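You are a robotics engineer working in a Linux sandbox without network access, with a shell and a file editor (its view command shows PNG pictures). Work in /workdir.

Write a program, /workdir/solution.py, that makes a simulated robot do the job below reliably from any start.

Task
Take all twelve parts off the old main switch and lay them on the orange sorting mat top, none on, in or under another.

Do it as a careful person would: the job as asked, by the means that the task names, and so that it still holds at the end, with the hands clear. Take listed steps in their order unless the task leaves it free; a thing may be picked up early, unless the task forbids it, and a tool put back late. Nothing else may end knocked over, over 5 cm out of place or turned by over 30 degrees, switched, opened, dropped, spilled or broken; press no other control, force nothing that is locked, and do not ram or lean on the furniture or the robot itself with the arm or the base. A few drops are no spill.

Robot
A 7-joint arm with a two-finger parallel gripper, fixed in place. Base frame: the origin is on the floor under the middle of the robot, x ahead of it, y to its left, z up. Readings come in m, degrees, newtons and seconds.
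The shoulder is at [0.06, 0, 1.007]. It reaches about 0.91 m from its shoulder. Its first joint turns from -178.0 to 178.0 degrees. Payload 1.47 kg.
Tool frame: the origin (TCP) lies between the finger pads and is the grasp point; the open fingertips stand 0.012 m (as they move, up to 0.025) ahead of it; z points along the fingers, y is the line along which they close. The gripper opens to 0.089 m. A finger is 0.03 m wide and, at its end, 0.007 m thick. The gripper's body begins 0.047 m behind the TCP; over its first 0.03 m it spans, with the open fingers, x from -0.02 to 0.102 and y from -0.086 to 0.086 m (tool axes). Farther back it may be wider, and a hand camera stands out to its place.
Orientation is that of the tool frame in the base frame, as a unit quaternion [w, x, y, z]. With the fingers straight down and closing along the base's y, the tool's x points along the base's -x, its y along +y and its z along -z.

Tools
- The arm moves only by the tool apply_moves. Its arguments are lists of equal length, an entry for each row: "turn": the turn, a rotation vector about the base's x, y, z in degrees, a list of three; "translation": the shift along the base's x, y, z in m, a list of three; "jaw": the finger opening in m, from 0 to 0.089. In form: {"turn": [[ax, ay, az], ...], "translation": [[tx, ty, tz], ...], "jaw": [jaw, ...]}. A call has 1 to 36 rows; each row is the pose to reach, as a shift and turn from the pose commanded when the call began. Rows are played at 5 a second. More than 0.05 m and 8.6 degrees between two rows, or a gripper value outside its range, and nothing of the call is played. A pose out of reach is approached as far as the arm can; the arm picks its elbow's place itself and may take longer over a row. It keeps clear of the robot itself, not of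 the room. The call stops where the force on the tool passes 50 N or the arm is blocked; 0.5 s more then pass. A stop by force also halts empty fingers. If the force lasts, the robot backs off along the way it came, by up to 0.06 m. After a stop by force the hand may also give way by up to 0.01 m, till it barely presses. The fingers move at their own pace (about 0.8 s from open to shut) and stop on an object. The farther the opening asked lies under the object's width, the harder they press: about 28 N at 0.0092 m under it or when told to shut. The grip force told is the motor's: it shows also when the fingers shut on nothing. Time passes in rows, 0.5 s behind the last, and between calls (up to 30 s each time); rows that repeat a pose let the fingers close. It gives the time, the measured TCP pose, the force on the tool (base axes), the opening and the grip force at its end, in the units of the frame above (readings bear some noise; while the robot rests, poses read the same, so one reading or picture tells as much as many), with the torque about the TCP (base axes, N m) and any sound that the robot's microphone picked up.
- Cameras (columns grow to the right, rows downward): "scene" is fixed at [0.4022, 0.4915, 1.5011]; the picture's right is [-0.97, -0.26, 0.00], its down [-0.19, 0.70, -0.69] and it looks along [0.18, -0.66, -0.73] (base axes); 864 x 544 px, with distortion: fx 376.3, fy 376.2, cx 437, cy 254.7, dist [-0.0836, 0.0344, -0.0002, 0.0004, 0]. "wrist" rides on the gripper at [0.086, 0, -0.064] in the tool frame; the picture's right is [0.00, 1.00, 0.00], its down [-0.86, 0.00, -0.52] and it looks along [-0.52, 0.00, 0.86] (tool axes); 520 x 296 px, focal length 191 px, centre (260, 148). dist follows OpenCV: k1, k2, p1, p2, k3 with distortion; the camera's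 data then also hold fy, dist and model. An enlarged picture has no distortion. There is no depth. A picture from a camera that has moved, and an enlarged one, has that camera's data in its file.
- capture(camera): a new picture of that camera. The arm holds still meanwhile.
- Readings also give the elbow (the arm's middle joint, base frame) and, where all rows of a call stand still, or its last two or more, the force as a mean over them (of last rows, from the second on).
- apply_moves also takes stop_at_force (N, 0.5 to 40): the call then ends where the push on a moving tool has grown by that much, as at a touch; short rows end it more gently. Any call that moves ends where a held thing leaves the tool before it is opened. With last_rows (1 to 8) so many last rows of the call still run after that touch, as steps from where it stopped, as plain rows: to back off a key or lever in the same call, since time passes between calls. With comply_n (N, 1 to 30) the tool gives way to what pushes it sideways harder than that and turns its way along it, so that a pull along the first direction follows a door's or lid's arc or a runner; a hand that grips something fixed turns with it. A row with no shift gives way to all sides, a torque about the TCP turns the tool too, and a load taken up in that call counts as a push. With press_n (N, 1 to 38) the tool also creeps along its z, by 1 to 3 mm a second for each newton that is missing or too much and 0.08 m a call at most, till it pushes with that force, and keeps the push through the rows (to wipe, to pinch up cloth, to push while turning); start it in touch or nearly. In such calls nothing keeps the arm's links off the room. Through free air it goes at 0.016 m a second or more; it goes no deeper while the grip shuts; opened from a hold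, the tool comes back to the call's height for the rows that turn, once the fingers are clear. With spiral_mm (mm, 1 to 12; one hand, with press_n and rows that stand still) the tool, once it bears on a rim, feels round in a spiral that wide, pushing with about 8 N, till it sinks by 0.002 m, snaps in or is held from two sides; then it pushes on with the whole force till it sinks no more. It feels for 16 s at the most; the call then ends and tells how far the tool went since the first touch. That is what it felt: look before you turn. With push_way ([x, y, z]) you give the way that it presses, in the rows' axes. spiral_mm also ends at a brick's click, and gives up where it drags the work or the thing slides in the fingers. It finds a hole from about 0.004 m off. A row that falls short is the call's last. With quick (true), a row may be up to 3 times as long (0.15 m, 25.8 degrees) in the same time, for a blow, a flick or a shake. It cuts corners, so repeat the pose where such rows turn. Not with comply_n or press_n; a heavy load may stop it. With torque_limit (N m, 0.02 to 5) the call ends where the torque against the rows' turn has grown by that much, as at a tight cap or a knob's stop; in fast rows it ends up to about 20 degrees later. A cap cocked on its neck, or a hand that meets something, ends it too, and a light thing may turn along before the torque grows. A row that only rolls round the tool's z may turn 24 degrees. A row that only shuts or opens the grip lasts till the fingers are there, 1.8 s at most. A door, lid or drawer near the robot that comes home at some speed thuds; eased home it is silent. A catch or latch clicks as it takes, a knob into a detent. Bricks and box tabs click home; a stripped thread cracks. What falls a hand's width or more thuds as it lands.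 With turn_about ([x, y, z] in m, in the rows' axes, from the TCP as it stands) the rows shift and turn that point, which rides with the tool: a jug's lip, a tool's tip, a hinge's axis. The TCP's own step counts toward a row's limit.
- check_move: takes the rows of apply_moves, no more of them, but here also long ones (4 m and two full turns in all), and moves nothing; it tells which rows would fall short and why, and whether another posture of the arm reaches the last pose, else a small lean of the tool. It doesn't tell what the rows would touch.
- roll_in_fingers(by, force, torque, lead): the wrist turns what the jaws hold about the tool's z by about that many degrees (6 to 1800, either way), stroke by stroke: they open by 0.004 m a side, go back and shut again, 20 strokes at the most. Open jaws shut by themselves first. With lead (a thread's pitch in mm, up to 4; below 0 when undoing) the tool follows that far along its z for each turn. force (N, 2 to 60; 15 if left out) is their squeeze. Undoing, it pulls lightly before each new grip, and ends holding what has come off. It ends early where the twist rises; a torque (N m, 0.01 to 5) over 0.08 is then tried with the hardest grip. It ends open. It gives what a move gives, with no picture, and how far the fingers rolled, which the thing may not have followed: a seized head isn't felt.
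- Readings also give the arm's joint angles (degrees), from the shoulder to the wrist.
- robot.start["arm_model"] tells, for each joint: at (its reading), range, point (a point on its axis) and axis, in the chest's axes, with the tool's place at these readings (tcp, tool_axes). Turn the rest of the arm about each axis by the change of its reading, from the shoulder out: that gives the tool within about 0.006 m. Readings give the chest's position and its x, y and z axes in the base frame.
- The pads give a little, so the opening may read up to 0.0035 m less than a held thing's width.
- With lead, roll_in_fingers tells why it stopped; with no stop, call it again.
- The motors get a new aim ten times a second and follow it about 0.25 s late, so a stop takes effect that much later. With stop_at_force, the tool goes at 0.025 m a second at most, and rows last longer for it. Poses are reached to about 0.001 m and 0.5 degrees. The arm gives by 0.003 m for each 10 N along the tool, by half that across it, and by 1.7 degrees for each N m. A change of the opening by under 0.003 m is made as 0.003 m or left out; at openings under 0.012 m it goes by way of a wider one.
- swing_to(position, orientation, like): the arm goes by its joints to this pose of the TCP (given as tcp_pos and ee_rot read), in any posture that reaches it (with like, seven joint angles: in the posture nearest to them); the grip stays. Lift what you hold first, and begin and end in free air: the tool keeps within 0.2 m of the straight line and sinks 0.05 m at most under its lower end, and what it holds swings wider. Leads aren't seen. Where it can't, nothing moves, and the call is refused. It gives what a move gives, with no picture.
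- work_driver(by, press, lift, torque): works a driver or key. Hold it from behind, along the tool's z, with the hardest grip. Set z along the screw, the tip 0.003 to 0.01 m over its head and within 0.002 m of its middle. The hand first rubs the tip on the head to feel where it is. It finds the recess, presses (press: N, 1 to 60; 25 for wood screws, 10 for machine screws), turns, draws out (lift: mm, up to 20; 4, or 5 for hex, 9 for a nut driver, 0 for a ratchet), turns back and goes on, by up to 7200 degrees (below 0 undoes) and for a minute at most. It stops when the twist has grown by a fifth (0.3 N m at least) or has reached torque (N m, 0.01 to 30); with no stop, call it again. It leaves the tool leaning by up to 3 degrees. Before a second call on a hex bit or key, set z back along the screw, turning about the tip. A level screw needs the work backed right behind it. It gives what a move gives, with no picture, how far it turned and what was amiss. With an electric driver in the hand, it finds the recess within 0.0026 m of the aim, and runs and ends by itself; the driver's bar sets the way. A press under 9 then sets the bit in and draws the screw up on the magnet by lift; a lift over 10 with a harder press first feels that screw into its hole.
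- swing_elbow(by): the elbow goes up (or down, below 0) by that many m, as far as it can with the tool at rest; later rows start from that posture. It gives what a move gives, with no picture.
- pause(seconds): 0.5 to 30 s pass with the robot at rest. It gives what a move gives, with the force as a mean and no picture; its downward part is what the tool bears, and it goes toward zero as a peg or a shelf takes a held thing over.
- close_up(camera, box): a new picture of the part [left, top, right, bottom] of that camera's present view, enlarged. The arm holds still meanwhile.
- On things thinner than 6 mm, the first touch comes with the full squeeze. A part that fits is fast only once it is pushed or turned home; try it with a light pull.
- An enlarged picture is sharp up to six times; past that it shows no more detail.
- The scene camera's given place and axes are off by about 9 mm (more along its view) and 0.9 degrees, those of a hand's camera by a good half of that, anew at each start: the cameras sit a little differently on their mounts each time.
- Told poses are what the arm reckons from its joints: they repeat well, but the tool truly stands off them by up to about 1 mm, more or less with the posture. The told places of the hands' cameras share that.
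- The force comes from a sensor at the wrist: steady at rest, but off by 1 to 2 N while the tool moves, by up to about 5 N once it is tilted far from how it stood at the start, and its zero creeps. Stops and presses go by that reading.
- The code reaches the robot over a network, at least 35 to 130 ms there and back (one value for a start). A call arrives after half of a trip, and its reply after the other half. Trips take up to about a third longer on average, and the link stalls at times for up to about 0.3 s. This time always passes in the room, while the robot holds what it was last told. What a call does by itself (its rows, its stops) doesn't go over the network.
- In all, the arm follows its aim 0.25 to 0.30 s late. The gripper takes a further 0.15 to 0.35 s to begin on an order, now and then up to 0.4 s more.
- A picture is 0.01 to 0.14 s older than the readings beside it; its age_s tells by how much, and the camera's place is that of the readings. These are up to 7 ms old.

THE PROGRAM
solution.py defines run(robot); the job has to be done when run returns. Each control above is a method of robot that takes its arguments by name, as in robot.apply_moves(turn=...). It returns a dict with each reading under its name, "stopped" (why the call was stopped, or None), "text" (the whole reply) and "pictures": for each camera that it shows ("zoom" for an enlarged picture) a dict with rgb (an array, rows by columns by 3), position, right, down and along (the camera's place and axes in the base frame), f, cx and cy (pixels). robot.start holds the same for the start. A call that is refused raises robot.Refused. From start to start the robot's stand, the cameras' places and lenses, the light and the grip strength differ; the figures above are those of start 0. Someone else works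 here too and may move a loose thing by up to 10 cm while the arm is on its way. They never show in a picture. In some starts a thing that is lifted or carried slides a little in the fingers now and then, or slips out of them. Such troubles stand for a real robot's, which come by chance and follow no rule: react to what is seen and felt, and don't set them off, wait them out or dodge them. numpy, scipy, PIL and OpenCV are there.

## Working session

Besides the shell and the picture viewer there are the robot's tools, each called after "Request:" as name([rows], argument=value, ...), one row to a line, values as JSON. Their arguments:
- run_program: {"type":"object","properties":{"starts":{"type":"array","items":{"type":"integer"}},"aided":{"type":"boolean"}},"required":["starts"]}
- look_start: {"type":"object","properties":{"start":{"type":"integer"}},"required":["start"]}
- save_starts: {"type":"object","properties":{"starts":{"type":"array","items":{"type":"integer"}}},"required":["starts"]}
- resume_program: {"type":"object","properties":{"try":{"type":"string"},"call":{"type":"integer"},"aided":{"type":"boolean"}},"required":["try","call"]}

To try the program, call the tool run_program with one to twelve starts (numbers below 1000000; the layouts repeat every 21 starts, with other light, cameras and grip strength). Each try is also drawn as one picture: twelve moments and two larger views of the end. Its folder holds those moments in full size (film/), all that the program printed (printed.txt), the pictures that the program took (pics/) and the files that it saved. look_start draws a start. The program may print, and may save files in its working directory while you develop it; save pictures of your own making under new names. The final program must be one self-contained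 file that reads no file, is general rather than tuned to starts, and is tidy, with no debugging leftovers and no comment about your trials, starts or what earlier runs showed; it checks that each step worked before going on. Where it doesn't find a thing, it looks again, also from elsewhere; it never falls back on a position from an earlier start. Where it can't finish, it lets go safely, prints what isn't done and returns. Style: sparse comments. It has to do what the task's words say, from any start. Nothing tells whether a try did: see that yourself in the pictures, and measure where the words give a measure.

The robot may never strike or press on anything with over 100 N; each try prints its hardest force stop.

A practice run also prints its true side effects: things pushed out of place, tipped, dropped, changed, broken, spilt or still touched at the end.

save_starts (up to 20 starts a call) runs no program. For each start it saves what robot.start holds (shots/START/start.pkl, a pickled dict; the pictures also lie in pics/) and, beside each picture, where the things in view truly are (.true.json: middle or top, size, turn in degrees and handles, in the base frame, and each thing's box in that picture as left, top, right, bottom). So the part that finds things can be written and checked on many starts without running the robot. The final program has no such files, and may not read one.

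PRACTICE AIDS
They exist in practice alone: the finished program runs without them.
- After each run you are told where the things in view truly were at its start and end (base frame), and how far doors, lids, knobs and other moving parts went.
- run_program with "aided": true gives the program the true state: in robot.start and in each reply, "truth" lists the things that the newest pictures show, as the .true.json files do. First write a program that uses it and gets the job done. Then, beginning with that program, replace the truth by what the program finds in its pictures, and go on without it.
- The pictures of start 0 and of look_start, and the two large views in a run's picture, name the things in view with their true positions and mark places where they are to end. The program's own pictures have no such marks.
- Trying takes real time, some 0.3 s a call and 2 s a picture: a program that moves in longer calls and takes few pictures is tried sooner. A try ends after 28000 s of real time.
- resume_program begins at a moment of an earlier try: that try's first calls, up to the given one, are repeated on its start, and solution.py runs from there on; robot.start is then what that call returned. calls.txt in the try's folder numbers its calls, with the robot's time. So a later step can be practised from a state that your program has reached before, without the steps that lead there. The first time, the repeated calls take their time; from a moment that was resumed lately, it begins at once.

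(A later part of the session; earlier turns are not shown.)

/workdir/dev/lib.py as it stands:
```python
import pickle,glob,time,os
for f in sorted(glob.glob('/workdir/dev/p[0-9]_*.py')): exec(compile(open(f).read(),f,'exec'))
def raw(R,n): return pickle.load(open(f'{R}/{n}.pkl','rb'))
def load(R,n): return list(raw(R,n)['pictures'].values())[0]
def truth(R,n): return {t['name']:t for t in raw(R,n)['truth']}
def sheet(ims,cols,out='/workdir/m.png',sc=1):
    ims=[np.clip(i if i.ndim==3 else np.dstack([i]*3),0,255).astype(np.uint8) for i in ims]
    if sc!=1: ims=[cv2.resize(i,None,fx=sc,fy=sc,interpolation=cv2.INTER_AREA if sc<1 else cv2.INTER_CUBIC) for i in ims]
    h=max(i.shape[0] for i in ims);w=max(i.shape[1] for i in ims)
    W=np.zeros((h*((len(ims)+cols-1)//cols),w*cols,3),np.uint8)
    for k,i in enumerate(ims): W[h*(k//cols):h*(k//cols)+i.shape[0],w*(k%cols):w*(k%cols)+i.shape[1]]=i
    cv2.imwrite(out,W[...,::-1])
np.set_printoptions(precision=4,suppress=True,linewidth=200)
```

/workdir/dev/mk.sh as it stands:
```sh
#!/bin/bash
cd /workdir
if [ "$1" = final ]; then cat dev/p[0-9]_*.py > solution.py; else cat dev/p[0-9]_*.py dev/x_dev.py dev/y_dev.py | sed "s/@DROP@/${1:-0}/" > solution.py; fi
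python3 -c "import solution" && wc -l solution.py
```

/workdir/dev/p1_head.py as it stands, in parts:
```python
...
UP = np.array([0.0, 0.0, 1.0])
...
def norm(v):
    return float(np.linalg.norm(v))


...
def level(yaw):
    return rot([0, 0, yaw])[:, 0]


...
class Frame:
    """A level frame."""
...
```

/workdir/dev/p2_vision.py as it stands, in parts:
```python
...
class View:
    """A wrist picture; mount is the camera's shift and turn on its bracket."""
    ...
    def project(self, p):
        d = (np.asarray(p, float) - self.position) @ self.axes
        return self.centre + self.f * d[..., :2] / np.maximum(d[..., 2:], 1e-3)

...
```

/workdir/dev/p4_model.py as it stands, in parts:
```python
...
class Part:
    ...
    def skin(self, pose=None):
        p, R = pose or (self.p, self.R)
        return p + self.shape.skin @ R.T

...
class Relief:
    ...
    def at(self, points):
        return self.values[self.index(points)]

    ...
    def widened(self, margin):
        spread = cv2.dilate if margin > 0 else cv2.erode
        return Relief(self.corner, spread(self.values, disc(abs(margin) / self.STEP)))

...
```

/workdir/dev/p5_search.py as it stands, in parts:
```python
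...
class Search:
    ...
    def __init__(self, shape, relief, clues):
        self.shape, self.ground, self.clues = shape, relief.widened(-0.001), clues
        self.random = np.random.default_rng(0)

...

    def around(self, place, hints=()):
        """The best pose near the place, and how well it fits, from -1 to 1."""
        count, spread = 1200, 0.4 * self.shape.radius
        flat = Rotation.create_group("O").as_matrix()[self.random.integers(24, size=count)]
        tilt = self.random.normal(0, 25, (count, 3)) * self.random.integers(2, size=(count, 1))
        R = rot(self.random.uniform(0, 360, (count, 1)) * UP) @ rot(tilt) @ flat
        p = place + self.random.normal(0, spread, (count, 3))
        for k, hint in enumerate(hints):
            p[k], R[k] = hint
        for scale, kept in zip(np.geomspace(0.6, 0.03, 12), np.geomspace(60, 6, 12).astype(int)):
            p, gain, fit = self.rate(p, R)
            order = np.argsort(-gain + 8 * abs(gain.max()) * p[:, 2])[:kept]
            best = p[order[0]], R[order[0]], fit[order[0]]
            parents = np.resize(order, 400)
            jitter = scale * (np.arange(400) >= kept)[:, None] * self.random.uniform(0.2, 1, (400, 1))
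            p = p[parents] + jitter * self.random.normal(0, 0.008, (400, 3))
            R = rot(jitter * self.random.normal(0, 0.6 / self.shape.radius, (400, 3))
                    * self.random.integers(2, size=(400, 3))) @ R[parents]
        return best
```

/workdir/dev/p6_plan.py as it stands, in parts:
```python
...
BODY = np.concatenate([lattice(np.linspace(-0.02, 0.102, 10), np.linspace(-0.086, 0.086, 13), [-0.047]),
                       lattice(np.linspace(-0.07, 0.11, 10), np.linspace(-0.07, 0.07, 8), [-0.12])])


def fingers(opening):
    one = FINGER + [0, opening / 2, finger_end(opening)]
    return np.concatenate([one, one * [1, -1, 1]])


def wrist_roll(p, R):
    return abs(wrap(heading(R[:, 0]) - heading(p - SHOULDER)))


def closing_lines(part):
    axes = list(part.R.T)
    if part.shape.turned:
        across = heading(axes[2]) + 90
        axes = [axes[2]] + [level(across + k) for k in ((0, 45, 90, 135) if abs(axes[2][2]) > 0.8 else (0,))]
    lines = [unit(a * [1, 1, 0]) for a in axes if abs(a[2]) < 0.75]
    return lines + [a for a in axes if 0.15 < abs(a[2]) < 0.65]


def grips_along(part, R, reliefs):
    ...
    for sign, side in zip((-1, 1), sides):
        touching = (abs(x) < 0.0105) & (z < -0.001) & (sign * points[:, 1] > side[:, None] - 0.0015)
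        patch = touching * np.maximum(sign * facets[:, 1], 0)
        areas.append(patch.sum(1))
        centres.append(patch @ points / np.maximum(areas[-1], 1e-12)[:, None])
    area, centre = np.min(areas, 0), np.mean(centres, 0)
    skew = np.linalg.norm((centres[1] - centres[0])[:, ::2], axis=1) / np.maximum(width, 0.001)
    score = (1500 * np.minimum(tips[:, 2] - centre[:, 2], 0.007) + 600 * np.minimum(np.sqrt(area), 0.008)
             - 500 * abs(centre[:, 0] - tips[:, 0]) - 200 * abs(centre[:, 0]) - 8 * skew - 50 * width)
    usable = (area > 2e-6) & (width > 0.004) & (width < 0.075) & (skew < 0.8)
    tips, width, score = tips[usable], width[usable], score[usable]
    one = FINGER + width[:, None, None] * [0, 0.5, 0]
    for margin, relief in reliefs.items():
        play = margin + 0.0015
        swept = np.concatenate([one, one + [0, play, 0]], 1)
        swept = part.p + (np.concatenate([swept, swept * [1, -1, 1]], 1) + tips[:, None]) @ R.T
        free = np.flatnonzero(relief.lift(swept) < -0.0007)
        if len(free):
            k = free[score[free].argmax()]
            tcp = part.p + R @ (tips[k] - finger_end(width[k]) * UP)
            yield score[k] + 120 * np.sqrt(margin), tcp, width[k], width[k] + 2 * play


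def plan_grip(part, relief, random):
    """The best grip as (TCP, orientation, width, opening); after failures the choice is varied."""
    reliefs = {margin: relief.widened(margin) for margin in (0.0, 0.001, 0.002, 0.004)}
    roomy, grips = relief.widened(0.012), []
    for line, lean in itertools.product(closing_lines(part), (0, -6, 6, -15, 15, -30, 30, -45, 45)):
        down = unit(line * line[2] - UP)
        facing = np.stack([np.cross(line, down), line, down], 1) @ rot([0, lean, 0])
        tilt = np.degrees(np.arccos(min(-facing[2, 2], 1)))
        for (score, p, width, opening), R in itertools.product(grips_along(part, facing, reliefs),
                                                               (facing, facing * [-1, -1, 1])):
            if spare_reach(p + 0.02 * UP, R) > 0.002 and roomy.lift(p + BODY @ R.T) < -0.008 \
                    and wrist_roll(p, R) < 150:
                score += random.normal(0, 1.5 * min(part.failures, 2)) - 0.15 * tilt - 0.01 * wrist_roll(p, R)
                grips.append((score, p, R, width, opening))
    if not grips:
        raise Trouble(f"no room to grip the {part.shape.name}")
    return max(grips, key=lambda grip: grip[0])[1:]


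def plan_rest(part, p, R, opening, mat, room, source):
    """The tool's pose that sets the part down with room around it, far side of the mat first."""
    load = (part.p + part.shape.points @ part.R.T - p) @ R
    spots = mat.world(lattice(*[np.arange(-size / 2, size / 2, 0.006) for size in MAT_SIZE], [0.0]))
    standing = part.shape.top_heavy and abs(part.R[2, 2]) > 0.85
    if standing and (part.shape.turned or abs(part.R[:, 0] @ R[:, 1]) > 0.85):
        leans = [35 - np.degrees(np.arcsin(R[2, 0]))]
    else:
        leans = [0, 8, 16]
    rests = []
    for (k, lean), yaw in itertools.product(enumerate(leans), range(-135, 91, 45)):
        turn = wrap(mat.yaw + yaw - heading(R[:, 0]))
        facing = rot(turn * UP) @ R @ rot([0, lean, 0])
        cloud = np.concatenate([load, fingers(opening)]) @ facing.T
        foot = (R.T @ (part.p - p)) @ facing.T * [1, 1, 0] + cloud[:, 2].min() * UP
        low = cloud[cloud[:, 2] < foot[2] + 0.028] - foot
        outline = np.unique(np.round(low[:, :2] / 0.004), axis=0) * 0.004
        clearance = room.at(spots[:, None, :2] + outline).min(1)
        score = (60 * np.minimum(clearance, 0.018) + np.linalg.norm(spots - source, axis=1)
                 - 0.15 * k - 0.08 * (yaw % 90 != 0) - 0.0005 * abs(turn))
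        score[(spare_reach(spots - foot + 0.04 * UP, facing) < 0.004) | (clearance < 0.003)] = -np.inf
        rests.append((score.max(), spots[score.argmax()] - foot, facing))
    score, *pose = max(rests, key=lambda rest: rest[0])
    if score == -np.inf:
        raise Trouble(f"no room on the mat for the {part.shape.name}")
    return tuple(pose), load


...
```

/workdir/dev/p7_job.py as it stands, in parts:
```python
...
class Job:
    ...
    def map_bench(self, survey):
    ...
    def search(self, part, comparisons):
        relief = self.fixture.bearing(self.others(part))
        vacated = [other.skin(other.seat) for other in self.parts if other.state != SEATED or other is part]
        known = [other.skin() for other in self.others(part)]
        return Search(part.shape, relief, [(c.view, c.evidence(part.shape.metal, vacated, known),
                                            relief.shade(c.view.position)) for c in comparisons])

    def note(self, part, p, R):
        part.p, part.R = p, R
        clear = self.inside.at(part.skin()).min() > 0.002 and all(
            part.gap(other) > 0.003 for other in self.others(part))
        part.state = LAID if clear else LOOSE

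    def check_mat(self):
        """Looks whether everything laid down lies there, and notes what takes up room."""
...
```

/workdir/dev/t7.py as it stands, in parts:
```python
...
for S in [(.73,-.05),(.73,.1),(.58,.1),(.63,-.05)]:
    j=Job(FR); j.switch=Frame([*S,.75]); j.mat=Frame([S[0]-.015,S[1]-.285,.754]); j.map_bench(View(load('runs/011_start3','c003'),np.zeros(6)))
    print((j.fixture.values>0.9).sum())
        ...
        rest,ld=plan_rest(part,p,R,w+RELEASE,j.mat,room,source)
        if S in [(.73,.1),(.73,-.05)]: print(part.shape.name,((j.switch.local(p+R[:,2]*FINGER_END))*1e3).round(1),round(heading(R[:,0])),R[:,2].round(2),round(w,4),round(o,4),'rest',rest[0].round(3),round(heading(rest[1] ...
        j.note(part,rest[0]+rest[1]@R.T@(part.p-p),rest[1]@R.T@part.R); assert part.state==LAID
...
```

View /workdir/m.png

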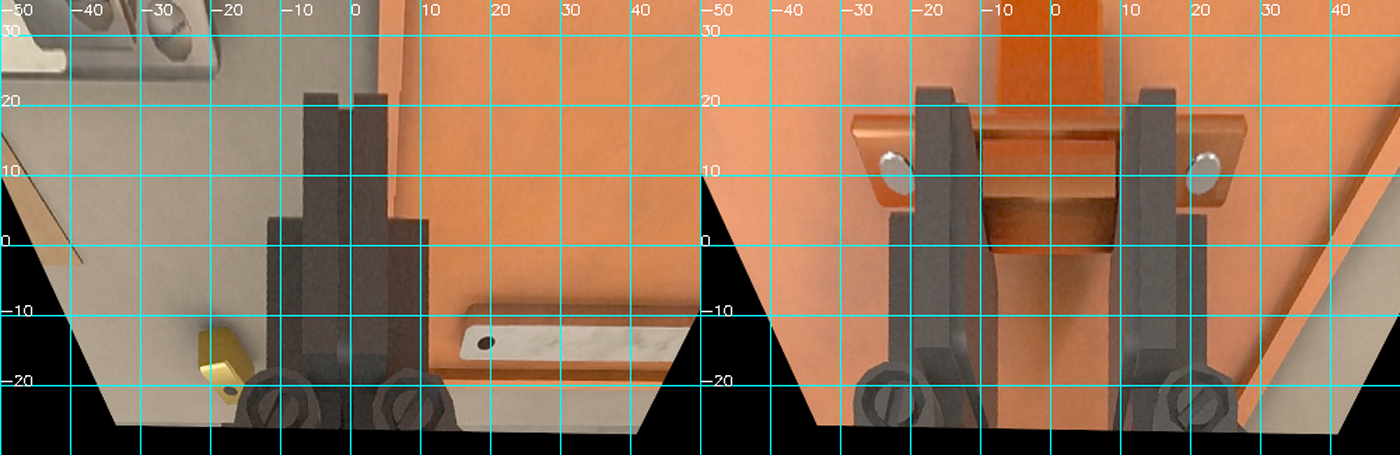

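```bash
cd /workdir; python3 - <<'EOF'
s=open('/workdir/dev/p6_plan.py').read()
s=s.replace('''def closing_lines(part):''','''def lays_flat(part, R):
    """Whether leaning the hand tips a standing, top-heavy part onto its side."""
    standing = part.shape.top_heavy and abs(part.R[2, 2]) > 0.85
    return standing and (part.shape.turned or abs(part.R[:, 0] @ R[:, 1]) > 0.85)


def closing_lines(part):''')
s=s.replace('''    standing = part.shape.top_heavy and abs(part.R[2, 2]) > 0.85
    if standing and (part.shape.turned or abs(part.R[:, 0] @ R[:, 1]) > 0.85):
        leans = [35 - np.degrees(np.arcsin(R[2, 0]))]
    else:
        leans = [0, 8, 16]
''','''    leans = [35 - np.degrees(np.arcsin(R[2, 0]))] if lays_flat(part, R) else [0, 8, 16]
''')
s=s.replace('''                score += random.normal(0, 1.5 * min(part.failures, 2)) - 0.15 * tilt - 0.01 * wrist_roll(p, R)
                grips.append((score, p, R, width, opening))''','''                score += 4 * lays_flat(part, R) - 0.15 * tilt - 0.03 * wrist_roll(p, R)
                grips.append((score + random.normal(0, 1.5 * min(part.failures, 2)), p, R, width, opening))''').replace("4 * lays_flat","7 * lays_flat").replace("- 500 * abs(centre[:, 0] - tips[:, 0])","- 550 * abs(centre[:, 0] - tips[:, 0])").replace("120 * np.sqrt(margin)","CLEARANCES[margin]").replace("for margin in (0.0, 0.001, 0.002, 0.004)}","for margin in CLEARANCES}").replace('''

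def fingers(opening):''','''

# What a grip gains by leaving this much room around the fingers.
CLEARANCES = {0.0: 0, 0.001: 4, 0.002: 6, 0.004: 7}


def fingers(opening):''')
open('/workdir/dev/p6_plan.py','w').write(s)
s=open('/workdir/dev/t7.py').read()
s=s.replace("j.map_bench(View(load('runs/011_start3','c003'),np.zeros(6)))","pic=load('runs/011_start3','c003'); pic['position']=pic['position']+[S[0]-.73,S[1]+.05,0]; j.map_bench(View(pic,np.zeros(6)))").replace("[(.73,.1),(.73,-.05)]: print","[(.73,.1)]: print")
open('/workdir/dev/t7.py','w').write(s)
EOF
python3 dev/t7.py
```

```text
2465
2465
screw [  0. -53.  58.] 170 [ 0.  0. -1.] 0.011 0.02 rest [ 0.76  -0.3    0.784] -90 -0.82 0.0 0.1
screw [ 0. 53. 58.] 170 [ 0.  0. -1.] 0.011 0.02 rest [ 0.805 -0.297  0.784] 0 -0.82 0.0 0.1
strap [ 0.  0. 56.] 90 [ 0.  0. -1.] 0.016 0.027 rest [ 0.724 -0.261  0.78 ] 90 -1.0 1.2 1.4
bridge [  0.  -30.   45.9] 90 [ 0.  0. -1.] 0.024 0.031 rest [ 0.801 -0.237  0.799] 0 -0.82 1.7 1.8
bridge [ 0.   0.  45.9] 90 [ 0.  0. -1.] 0.024 0.035 rest [ 0.753 -0.255  0.799] 0 -0.82 1.7 1.7
bridge [ 0.  30.  45.9] 90 [ 0.  0. -1.] 0.024 0.031 rest [ 0.801 -0.153  0.799] 0 -0.82 1.7 1.7
terminal [-27.  -30.   31.2] 0 [ 0.  0. -1.] 0.014 0.021 rest [ 0.682 -0.303  0.791] 0 -1.0 0.9 1.0
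terminal [ 27.  -30.   31.2] 0 [ 0.  0. -1.] 0.014 0.021 rest [ 0.646 -0.303  0.791] 0 -1.0 0.8 0.9
terminal [-27.    0.   31.2] 0 [ 0.  0. -1.] 0.014 0.021 rest [ 0.682 -0.255  0.791] 0 -1.0 0.8 0.9
terminal [27.   0.  31.2] 0 [ 0.  0. -1.] 0.014 0.021 rest [ 0.76  -0.153  0.791] 0 -1.0 0.8 0.9
terminal [-27.   30.   31.2] 0 [ 0.  0. -1.] 0.014 0.025 rest [ 0.646 -0.255  0.791] 0 -1.0 0.8 0.9
terminal [27.  30.  31.2] 0 [ 0.  0. -1.] 0.014 0.025 rest [ 0.61  -0.303  0.791] 0 -1.0 0.9 0.9
2465
2465
```

View /workdir/m.png

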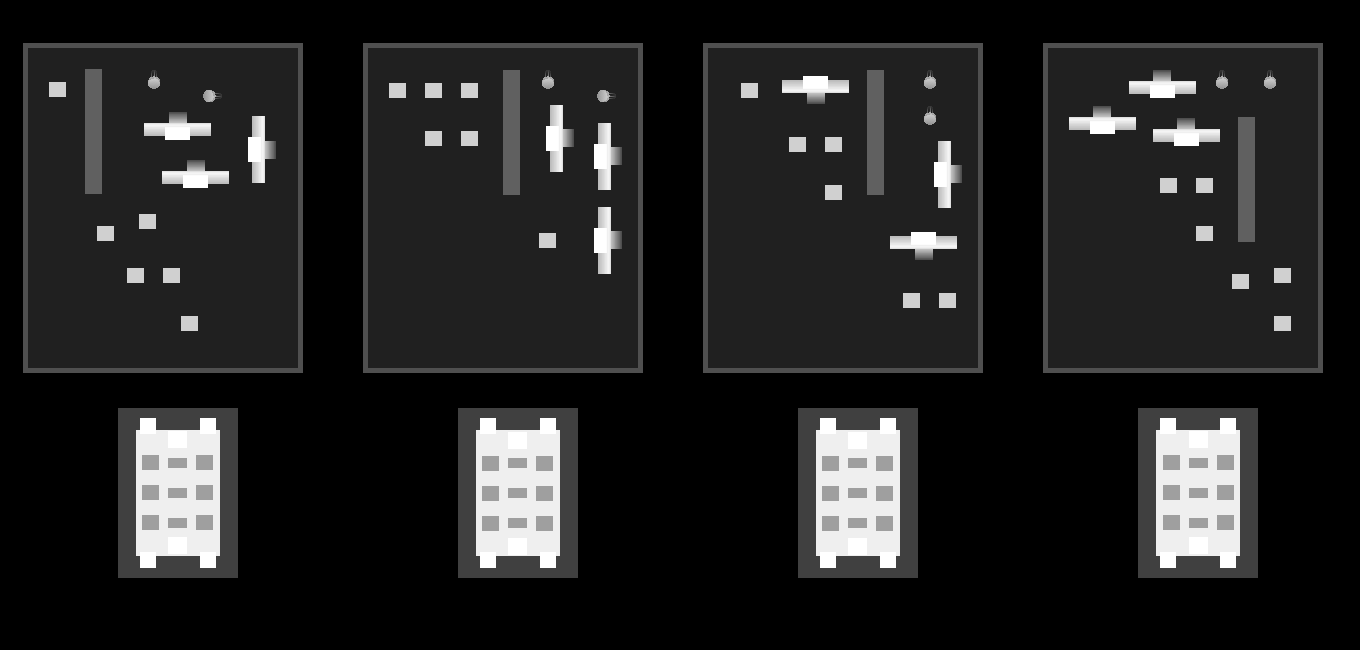

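```bash
cd /workdir; sed -i 's/np.minimum(clearance, 0.018)/np.minimum(clearance, 0.022)/; s/np.linspace(-0.07, 0.11, 10), np.linspace(-0.07, 0.07, 8), \[-0.12\]/np.linspace(-0.07, 0.145, 12), np.linspace(-0.07, 0.07, 8), [-0.11]/' dev/p6_plan.py; dev/mk.sh 0
```

```text
1092 solution.py
```

Request:
run_program(starts=[1,0,3,4], aided=true)

```text
start 1: the program ran to its end; ended at 719 s after 155 calls; force stops 0; side effects: none; picture: runs/012_start1/film.png
truly, at the start (base frame, m): orange sorting mat top top [0.615, -0.335, 0.754], turned -90.0 degrees; steel strap middle [0.63, -0.05, 0.81], turned -90.0 degrees; brass terminal middle [0.603, -0.02, 0.781], turned -90.0 degrees; brass terminal middle [0.603, -0.05, 0.781], turned -90.0 degrees; brass terminal middle [0.603, -0.08, 0.781], turned -90.0 degrees; brass terminal middle [0.657, -0.02, 0.781], turned -90.0 degrees; brass terminal middle [0.657, -0.05, 0.781], turned -90.0 degrees; brass terminal middle [0.657, -0.08, 0.781], turned -90.0 degrees; copper bridge middle [0.63, -0.02, 0.788], turned -90.0 degrees; copper bridge middle [0.63, -0.05, 0.788], turned -90.0 degrees; copper bridge middle [0.63, -0.08, 0.788], turned -90.0 degrees; strap screw middle [0.63, 0.003, 0.808], turned -90.0 degrees; strap screw middle [0.63, -0.103, 0.808], turned -90.0 degrees; yellow cross screwdriver middle [0.633, 0.126, 0.862], turned -109.0 degrees; casing middle [0.762, 0.49, 0.759], turned -95.0 degrees
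truly, at the end (base frame, m): orange sorting mat top top [0.615, -0.335, 0.754], turned -90.0 degrees; steel strap middle [0.69, -0.345, 0.758], turned -90.0 degrees; brass terminal middle [0.516, -0.332, 0.765], turned -90.0 degrees; brass terminal middle [0.582, -0.32, 0.765], turned -90.0 degrees; brass terminal middle [0.636, -0.309, 0.765], turned -90.0 degrees; brass terminal middle [0.565, -0.261, 0.765], turned -90.0 degrees; brass terminal middle [0.619, -0.254, 0.765], turned -90.0 degrees; brass terminal middle [0.552, -0.38, 0.765], turned -90.0 degrees; copper bridge middle [0.697, -0.234, 0.76], turned -91.0 degrees; copper bridge middle [0.618, -0.384, 0.76], turned -90.0 degrees; copper bridge middle [0.569, -0.45, 0.76], turned -90.0 degrees; strap screw middle [0.636, -0.453, 0.758], turned 178.0 degrees; strap screw middle [0.695, -0.453, 0.758], turned 177.0 degrees

start 0: the program ran to its end; ended at 717 s after 157 calls; force stops 0; side effects: none; picture: runs/012_start0/film.png
truly, at the start (base frame, m): orange sorting mat top top [0.715, -0.185, 0.754], turned -90.0 degrees; steel strap middle [0.73, 0.1, 0.81], turned -90.0 degrees; brass terminal middle [0.703, 0.13, 0.781], turned -90.0 degrees; brass terminal middle [0.703, 0.1, 0.781], turned -90.0 degrees; brass terminal middle [0.703, 0.07, 0.781], turned -90.0 degrees; copper bridge middle [0.73, 0.13, 0.788], turned -90.0 degrees; copper bridge middle [0.73, 0.1, 0.788], turned -90.0 degrees; copper bridge middle [0.73, 0.07, 0.788], turned -90.0 degrees
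truly, at the end (base frame, m): orange sorting mat top top [0.715, -0.185, 0.754], turned -90.0 degrees; steel strap middle [0.712, -0.255, 0.758], turned -90.0 degrees; brass terminal middle [0.706, -0.147, 0.765], turned -90.0 degrees; brass terminal middle [0.773, -0.081, 0.765], turned -90.0 degrees; brass terminal middle [0.755, -0.153, 0.765], turned -90.0 degrees; brass terminal middle [0.724, -0.087, 0.765], turned -90.0 degrees; brass terminal middle [0.616, -0.231, 0.765], turned -90.0 degrees; brass terminal middle [0.664, -0.231, 0.765], turned -90.0 degrees; copper bridge middle [0.64, -0.3, 0.76], turned -89.0 degrees; copper bridge middle [0.804, -0.291, 0.76], turned 0.0 degrees; copper bridge middle [0.804, -0.201, 0.76], turned -180.0 degrees; strap screw middle [0.772, -0.249, 0.758], turned 180.0 degrees; strap screw middle [0.76, -0.302, 0.758], turned 176.0 degrees

start 3: the program ran to its end; ended at 714 s after 153 calls; force stops 0; side effects: none; picture: runs/012_start3/film.png
truly, at the start (base frame, m): orange sorting mat top top [0.715, -0.335, 0.754], turned -90.0 degrees; steel strap middle [0.73, -0.05, 0.81], turned -90.0 degrees; brass terminal middle [0.703, -0.02, 0.781], turned -90.0 degrees; brass terminal middle [0.703, -0.05, 0.781], turned -90.0 degrees; brass terminal middle [0.703, -0.08, 0.781], turned -90.0 degrees; copper bridge middle [0.73, -0.02, 0.788], turned -90.0 degrees; copper bridge middle [0.73, -0.05, 0.788], turned -90.0 degrees; copper bridge middle [0.73, -0.08, 0.788], turned -90.0 degrees; yellow cross screwdriver middle [0.733, 0.126, 0.862], turned -109.0 degrees
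truly, at the end (base frame, m): orange sorting mat top top [0.715, -0.335, 0.754], turned -90.0 degrees; steel strap middle [0.652, -0.406, 0.758], turned -90.0 degrees; brass terminal middle [0.743, -0.219, 0.765], turned 180.0 degrees; brass terminal middle [0.628, -0.298, 0.765], turned -90.0 degrees; brass terminal middle [0.724, -0.267, 0.765], turned -90.0 degrees; brass terminal middle [0.616, -0.243, 0.765], turned -90.0 degrees; brass terminal middle [0.669, -0.244, 0.765], turned -90.0 degrees; brass terminal middle [0.676, -0.297, 0.765], turned -90.0 degrees; copper bridge middle [0.755, -0.331, 0.76], turned -91.0 degrees; copper bridge middle [0.798, -0.4, 0.76], turned 0.0 degrees; copper bridge middle [0.73, -0.402, 0.76], turned -90.0 degrees; strap screw middle [0.701, -0.454, 0.758], turned 177.0 degrees; strap screw middle [0.765, -0.447, 0.758], turned -92.0 degrees

start 4: the program ran to its end; ended at 706 s after 158 calls; force stops 0; side effects: none; picture: runs/012_start4/film.png
truly, at the start (base frame, m): orange sorting mat top top [0.565, -0.285, 0.754], turned -90.0 degrees; steel strap middle [0.58, 0.0, 0.81], turned -90.0 degrees; brass terminal middle [0.553, 0.03, 0.781], turned -90.0 degrees; brass terminal middle [0.553, 0.0, 0.781], turned -90.0 degrees; brass terminal middle [0.553, -0.03, 0.781], turned -90.0 degrees; brass terminal middle [0.607, 0.03, 0.781], turned -90.0 degrees; brass terminal middle [0.607, 0.0, 0.781], turned -90.0 degrees; brass terminal middle [0.607, -0.03, 0.781], turned -90.0 degrees; copper bridge middle [0.58, 0.03, 0.788], turned -90.0 degrees; copper bridge middle [0.58, 0.0, 0.788], turned -90.0 degrees; copper bridge middle [0.58, -0.03, 0.788], turned -90.0 degrees; strap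 screw middle [0.58, 0.053, 0.808], turned -90.0 degrees; strap screw middle [0.58, -0.053, 0.808], turned -90.0 degrees; yellow cross screwdriver middle [0.583, 0.176, 0.862], turned -109.0 degrees
truly, at the end (base frame, m): orange sorting mat top top [0.565, -0.285, 0.754], turned -90.0 degrees; steel strap middle [0.646, -0.307, 0.758], turned -90.0 degrees; brass terminal middle [0.502, -0.282, 0.765], turned -90.0 degrees; brass terminal middle [0.549, -0.27, 0.765], turned -90.0 degrees; brass terminal middle [0.598, -0.27, 0.765], turned -90.0 degrees; brass terminal middle [0.526, -0.216, 0.765], turned -90.0 degrees; brass terminal middle [0.574, -0.216, 0.765], turned -90.0 degrees; brass terminal middle [0.502, -0.335, 0.765], turned -90.0 degrees; copper bridge middle [0.646, -0.195, 0.76], turned -91.0 degrees; copper bridge middle [0.574, -0.338, 0.76], turned -90.0 degrees; copper bridge middle [0.526, -0.4, 0.76], turned -90.0 degrees; strap screw middle [0.587, -0.408, 0.758], turned 179.0 degrees; strap screw middle [0.646, -0.407, 0.758], turned -179.0 degrees
```

```bash
cd /workdir; cat > dev/sum.sh <<'EOF'
#!/bin/bash
for d in runs/$1_start*; do echo "== $d $(tail -1 $d/log.txt) | rolls $(grep -c roll_ $d/log.txt) | minfit $(grep -B1 NOTE $d/log.txt | grep fit | awk '{print $NF}' | sort -n | head -3 | tr '\n' ' ')"; awk '/^PART/{p=$0; if($0!~/switch 0$/){print; on=1}else on=0; next} /^#|^SWITCH|^All twelve/{next} /^  fit|^NOTE/{if(on&&($0!~/fit/||v))print; next} {if(!on)print p; on=1; print}' v=$2 $d/log.txt | cut -c1-150; done
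EOF
chmod +x dev/sum.sh; dev/sum.sh 012 1; grep -E 'SWITCH|fit|NOTE' runs/012_start0/log.txt | cut -c1-200; grep -h unscrew runs/012_start3/log.txt | head -12 | cut -c1-230
```

```text
== runs/012_start0 All twelve parts lie on the mat. | rolls 6 | minfit 0.62 0.67 0.67 
== runs/012_start1 All twelve parts lie on the mat. | rolls 6 | minfit 0.66 0.67 0.81 
== runs/012_start3 All twelve parts lie on the mat. | rolls 6 | minfit 0.61 0.64 0.64 
== runs/012_start4 All twelve parts lie on the mat. | rolls 6 | minfit 0.53 0.66 0.67 
SWITCH [0.7297 0.1003 0.7505] -0.16 [ 0.0037  0.0008 -0.0137  0.4518 -0.7511 -0.1621] MAT [ 0.7149 -0.1848  0.7545] 0.0 tall 2461
  fit [ 0.7601 -0.2985  0.764 ] 0.67
NOTE 0 screw on the mat [ 0.7601 -0.2985  0.764 ] tilt 37 ('err', array([0., 3., 6.]), 79)
  fit [ 0.7716 -0.2472  0.7643] 0.67
NOTE 1 screw on the mat [ 0.7716 -0.2472  0.7643] tilt 32 ('err', array([-0.,  2.,  6.]), 78)
  fit [ 0.7115 -0.2547  0.7604] 0.98
NOTE 2 strap on the mat [ 0.7115 -0.2547  0.7604] tilt 14 ('err', array([-1.,  0.,  2.]), 0)
  fit [ 0.8019 -0.2029  0.7676] 0.84
NOTE 3 bridge on the mat [ 0.8019 -0.2029  0.7676] tilt 66 ('err', array([-2., -2.,  8.]), 87)
  fit [ 0.8001 -0.2894  0.7641] 0.87
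NOTE 4 bridge on the mat [ 0.8001 -0.2894  0.7641] tilt 73 ('err', array([-4.,  2.,  4.]), 87)
  fit [ 0.6442 -0.2921  0.7663] 0.62
NOTE 5 bridge on the mat [ 0.6442 -0.2921  0.7663] tilt 68 ('err', array([4., 8., 6.]), 87)
  fit [ 0.7536 -0.1534  0.7683] 0.71
NOTE 6 terminal on the mat [ 0.7536 -0.1534  0.7683] tilt 69 ('err', array([-1., -0.,  3.]), 0)
  fit [ 0.6626 -0.23    0.765 ] 0.77
NOTE 7 terminal on the mat [ 0.6626 -0.23    0.765 ] tilt 87 ('err', array([-1.,  1.,  0.]), 0)
  fit [ 0.7723 -0.0807  0.7657] 0.8
NOTE 8 terminal on the mat [ 0.7723 -0.0807  0.7657] tilt 86 ('err', array([-1.,  0.,  1.]), 0)
  fit [ 0.6155 -0.23    0.7652] 0.81
NOTE 9 terminal on the mat [ 0.6155 -0.23    0.7652] tilt 90 ('err', array([-1.,  1.,  0.]), 0)
  fit [ 0.7061 -0.1475  0.7656] 0.75
NOTE 10 terminal on the mat [ 0.7061 -0.1475  0.7656] tilt 86 ('err', array([ 0., -0.,  1.]), 0)
  fit [ 0.7252 -0.088   0.7654] 0.8
NOTE 11 terminal on the mat [ 0.7252 -0.088   0.7654] tilt 88 ('err', array([ 1., -1.,  0.]), 0)
#27 travel<unscrew<transfer<work apply  t37 [0.73, -0.1022, 0.8543] F [0.0, -0.3, 0.2] w 0.0204 0.0 J [-9, 49, 0, 64, 0, 68, -9]  
#28 feel_down<unscrew<transfer<work apply {'stop_at_force': 3} t40 [0.7303, -0.1022, 0.8393] F [-0.7, -0.3, 1.3] w 0.0204 0.0 J [-9, 50, 0, 64, 0, 66, -9] stopped in row 8: the force on the tool changed by as much as was asked; th
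#29 unscrew<transfer<work apply  t41 [0.7304, -0.1022, 0.8393] F [-0.3, 0.0, 0.0] w 0.0204 0.0 J [-9, 50, 0, 65, 0, 66, -9]  
#30 unscrew<transfer<work roll_ {'by': -900, 'force': 25, 'lead': -1.0} t107 [0.7298, -0.1021, 0.8422] F [-0.3, -0.2, 0.2] w 0.0175 0.0 J [-24, 52, 26, 65, -22, 67, -158]  ['fingers rolled: -880.0']
#31 unscrew<transfer<work apply  t108 [0.7298, -0.1021, 0.8422] F [-0.2, -0.2, 0.2] w 0.0208 0.0 J [-24, 52, 26, 65, -22, 67, -158]  
#32 unscrew<transfer<work apply  t110 [0.73, -0.1021, 0.8399] F [-0.5, -0.1, 0.1] w 0.0208 0.0 J [-24, 52, 26, 65, -22, 67, -158]  
#33 unscrew<transfer<work roll_ {'by': -900, 'force': 25, 'lead': -1.0} t185 [0.73, -0.102, 0.8436] F [-0.3, -0.3, 0.0] w 0.0175 0.1 J [-24, 51, 26, 66, -22, 66, -158]  ['fingers rolled: -900.0']
#34 unscrew<transfer<work apply  t186 [0.73, -0.102, 0.8436] F [-0.2, -0.2, -0.1] w 0.0208 0.2 J [-24, 51, 26, 66, -22, 66, -158]  
#35 unscrew<transfer<work apply  t187 [0.73, -0.1019, 0.8401] F [0.0, -0.2, -0.1] w 0.0208 0.1 J [-24, 51, 25, 66, -22, 66, -158]  
#36 unscrew<transfer<work roll_ {'by': -900, 'force': 25, 'lead': -1.0} t232 [0.7302, -0.1022, 0.8459] F [-0.2, -0.5, -0.3] w 0.0104 23.9 J [-24, 51, 26, 66, -22, 66, -158] it has come off its thread and is still held ['fingers ro
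#43 travel<unscrew<transfer<work apply  t251 [0.7307, 0.0045, 0.8543] F [0.4, -0.5, -0.5] w 0.02 0.1 J [-2, 47, 4, 67, -3, 66, 2]  
#44 feel_down<unscrew<transfer<work apply {'stop_at_force': 3} t253 [0.7306, 0.0042, 0.8393] F [-0.5, -0.4, 0.7] w 0.02 0.1 J [-2, 48, 4, 68, -3, 64, 2] stopped in row 8: the force on the tool changed by as much as was asked; the 
```

View /workdir/runs/012_start3/film.png

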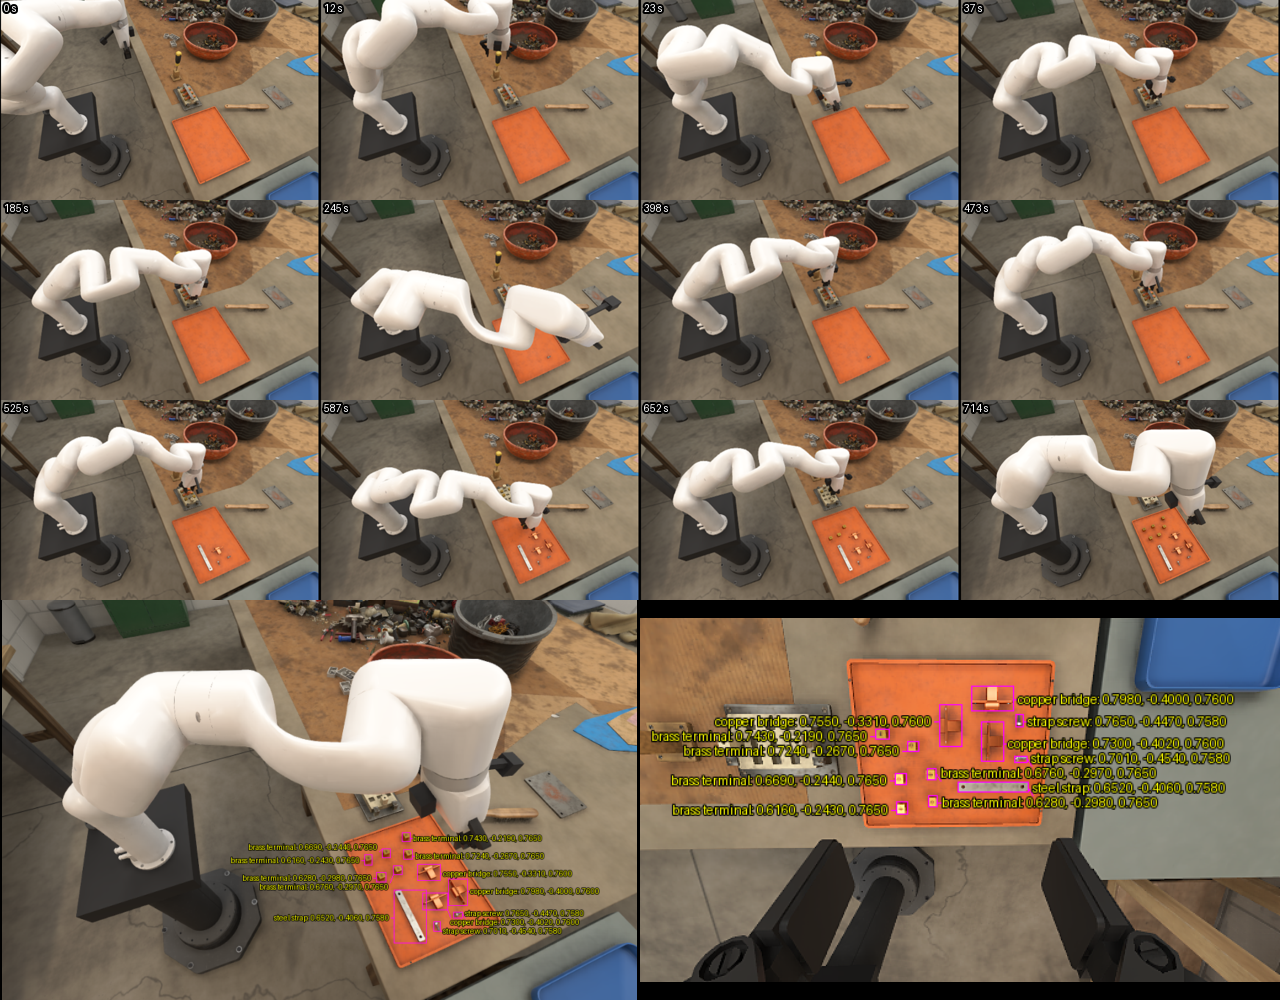

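```bash
cd /workdir; python3 - <<'EOF'
s=open('/workdir/dev/p5_search.py').read()
s=s.replace('''        self.shape, self.ground, self.clues = shape, relief.widened(-0.001), clues
''','''        self.shape, self.clues = shape, clues
        self.ground, self.props = relief.widened(-0.001), relief.widened(0.001)
''')
s=s.replace('''    def around(self, place, hints=()):''','''    def wobble(self, p, R):
        """How far the least supported side of each pose hangs in the air."""
        arms = self.shape.points @ R.transpose(0, 2, 1)
        gaps = np.maximum(p[:, 2:] + arms[..., 2] - self.props.at(p[:, None] + arms), 0)
        arms -= arms.mean(1, keepdims=True)
        return np.max([np.where(arms @ level(yaw) > 0.002, gaps, 0.01).min(1) for yaw in range(0, 360, 45)], 0)

    def around(self, place, hints=()):''')
s=s.replace("order = np.argsort(-gain + 8 * abs(gain.max()) * p[:, 2])[:kept]","order = np.argsort(abs(gain.max()) * (10 * p[:, 2] + 50 * self.wobble(p, R)) - gain)[:kept]")
open('/workdir/dev/p5_search.py','w').write(s)
EOF
cat >> dev/lib.py <<'EOF'
class FR: start=pickle.load(open('/workdir/shots/3/start.pkl','rb'))
def rebuild(f):
    R=os.path.dirname(f); b=raw(R,'base'); st=pickle.load(open(f,'rb'))
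    j=Job(FR); j.switch=Frame(*b['switch']); j.mat=Frame(*b['mat']); j.arm.mount=b['mount']; j.stations=b['stations']; j.map_bench(View(b['survey'],b['mount']))
    for p,s in zip(j.parts,st['parts']): p.p,p.R,p.state,p.failures=s
    fs=[g for g in sorted(glob.glob(R+'/c[0-9]*.pkl'),key=lambda g:int(os.path.basename(g)[1:-4])) if int(os.path.basename(g)[1:-4])>st['n']]
    j.truth=[]
    def look(*a):
        o=pickle.load(open(fs.pop(0),'rb')); j.truth+=[t for t in o.get('truth',[]) if t not in j.truth]; return View(o['pictures']['zoom'],j.arm.mount)
    j.arm.look=look; j.travel=lambda *a,**k:None
    return j,st
def outline_on(im,view,part,col,sc,off):
    m=np.zeros(im.shape[:2],np.uint8)
    for *size,z in part.shape.pieces:
        pts=part.shape.skin[(abs(part.shape.skin-z*UP)<=np.array(size)/2+1e-6).all(1)]
        cv2.fillConvexPoly(m,cv2.convexHull(((view.project(part.p+pts@part.R.T)-off+0.5)*sc).astype(np.int32)),1)
    cv2.drawContours(im,cv2.findContours(m,cv2.RETR_EXTERNAL,cv2.CHAIN_APPROX_NONE)[0],-1,col,1)
def crop(view,img,centre,half,px,part=None):
    uv=view.project(centre); h=half*view.f/((centre-view.position)@view.axes[:,2]); sc=px/(2*h); off=uv-h
    im=cv2.warpAffine(np.clip(img,0,255).astype(np.uint8),np.array([[sc,0,(0.5-off[0])*sc],[0,sc,(0.5-off[1])*sc]]),(px,px))
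    if part: outline_on(im,view,part,(0,255,0),sc,off)
    return im
def heat(e): return np.dstack([255*np.maximum(e,0),0*e+30,255*np.maximum(-e,0)])
EOF
cat > dev/t8.py <<'EOF'
from lib import *
import sys
from multiprocessing import Pool
def one(f):
    j,st=rebuild(f); part=j.parts[st['k']]; t0=time.time()
    top=j.check_mat(); s=j.search(part,[top]); p,R,fit=s.around(part.p,[(part.p,part.R)]); j.note(part,p,R)
    t=min([t for t in j.truth if part.shape.name==t['name'].split()[-1]],key=lambda t:norm(t['centre']-p))
    h=part.shape.radius+0.012
    return '%s %s %.2f %s %d/%d %.1fs'%(f[9:-4],part.shape.name,fit,((p-t['centre'])*1e3).round(),np.degrees(np.arccos(min(1,abs(R[2,2])))),t['tilt'],time.time()-t0),np.vstack([crop(top.view,top.view.rgb,p,h,125,part),crop(top.view,heat(s.clues[0][1]),p,h,125)])
r=Pool(os.cpu_count()).map(one,sorted(glob.glob('runs/%s/conf*.pkl'%sys.argv[1])))
print('\n'.join(x[0] for x in r[:12])); sheet([x[1] for x in r],12)
EOF
nproc; OMP_NUM_THREADS=1 python3 dev/t8.py '012_*'; dev/mk.sh 0.4
```

```text
2
start0/conf040 screw 0.66 [-0. 10.  7.] 0/79 0.4s
start0/conf057 screw 0.66 [-1.  7.  7.] 2/78 0.4s
start0/conf066 strap 0.98 [-0.  0.  1.] 0/0 0.9s
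start0/conf075 bridge 0.87 [-2. -1.  0.] 85/87 0.9s
start0/conf084 bridge 0.79 [-1.  2.  0.] 86/87 1.0s
start0/conf094 bridge 0.62 [4. 3. 0.] 86/87 1.1s
start0/conf105 terminal 0.71 [ 0. -1.  0.] 89/0 0.9s
start0/conf114 terminal 0.79 [-3.  0. -3.] 90/0 1.0s
start0/conf125 terminal 0.79 [-1.  0.  0.] 89/0 1.0s
start0/conf136 terminal 0.85 [-2.  0. -3.] 89/0 1.1s
start0/conf145 terminal 0.74 [-0. -0.  0.] 89/0 1.2s
start0/conf154 terminal 0.79 [ 0. -1.  0.] 89/0 1.2s
1100 solution.py
```

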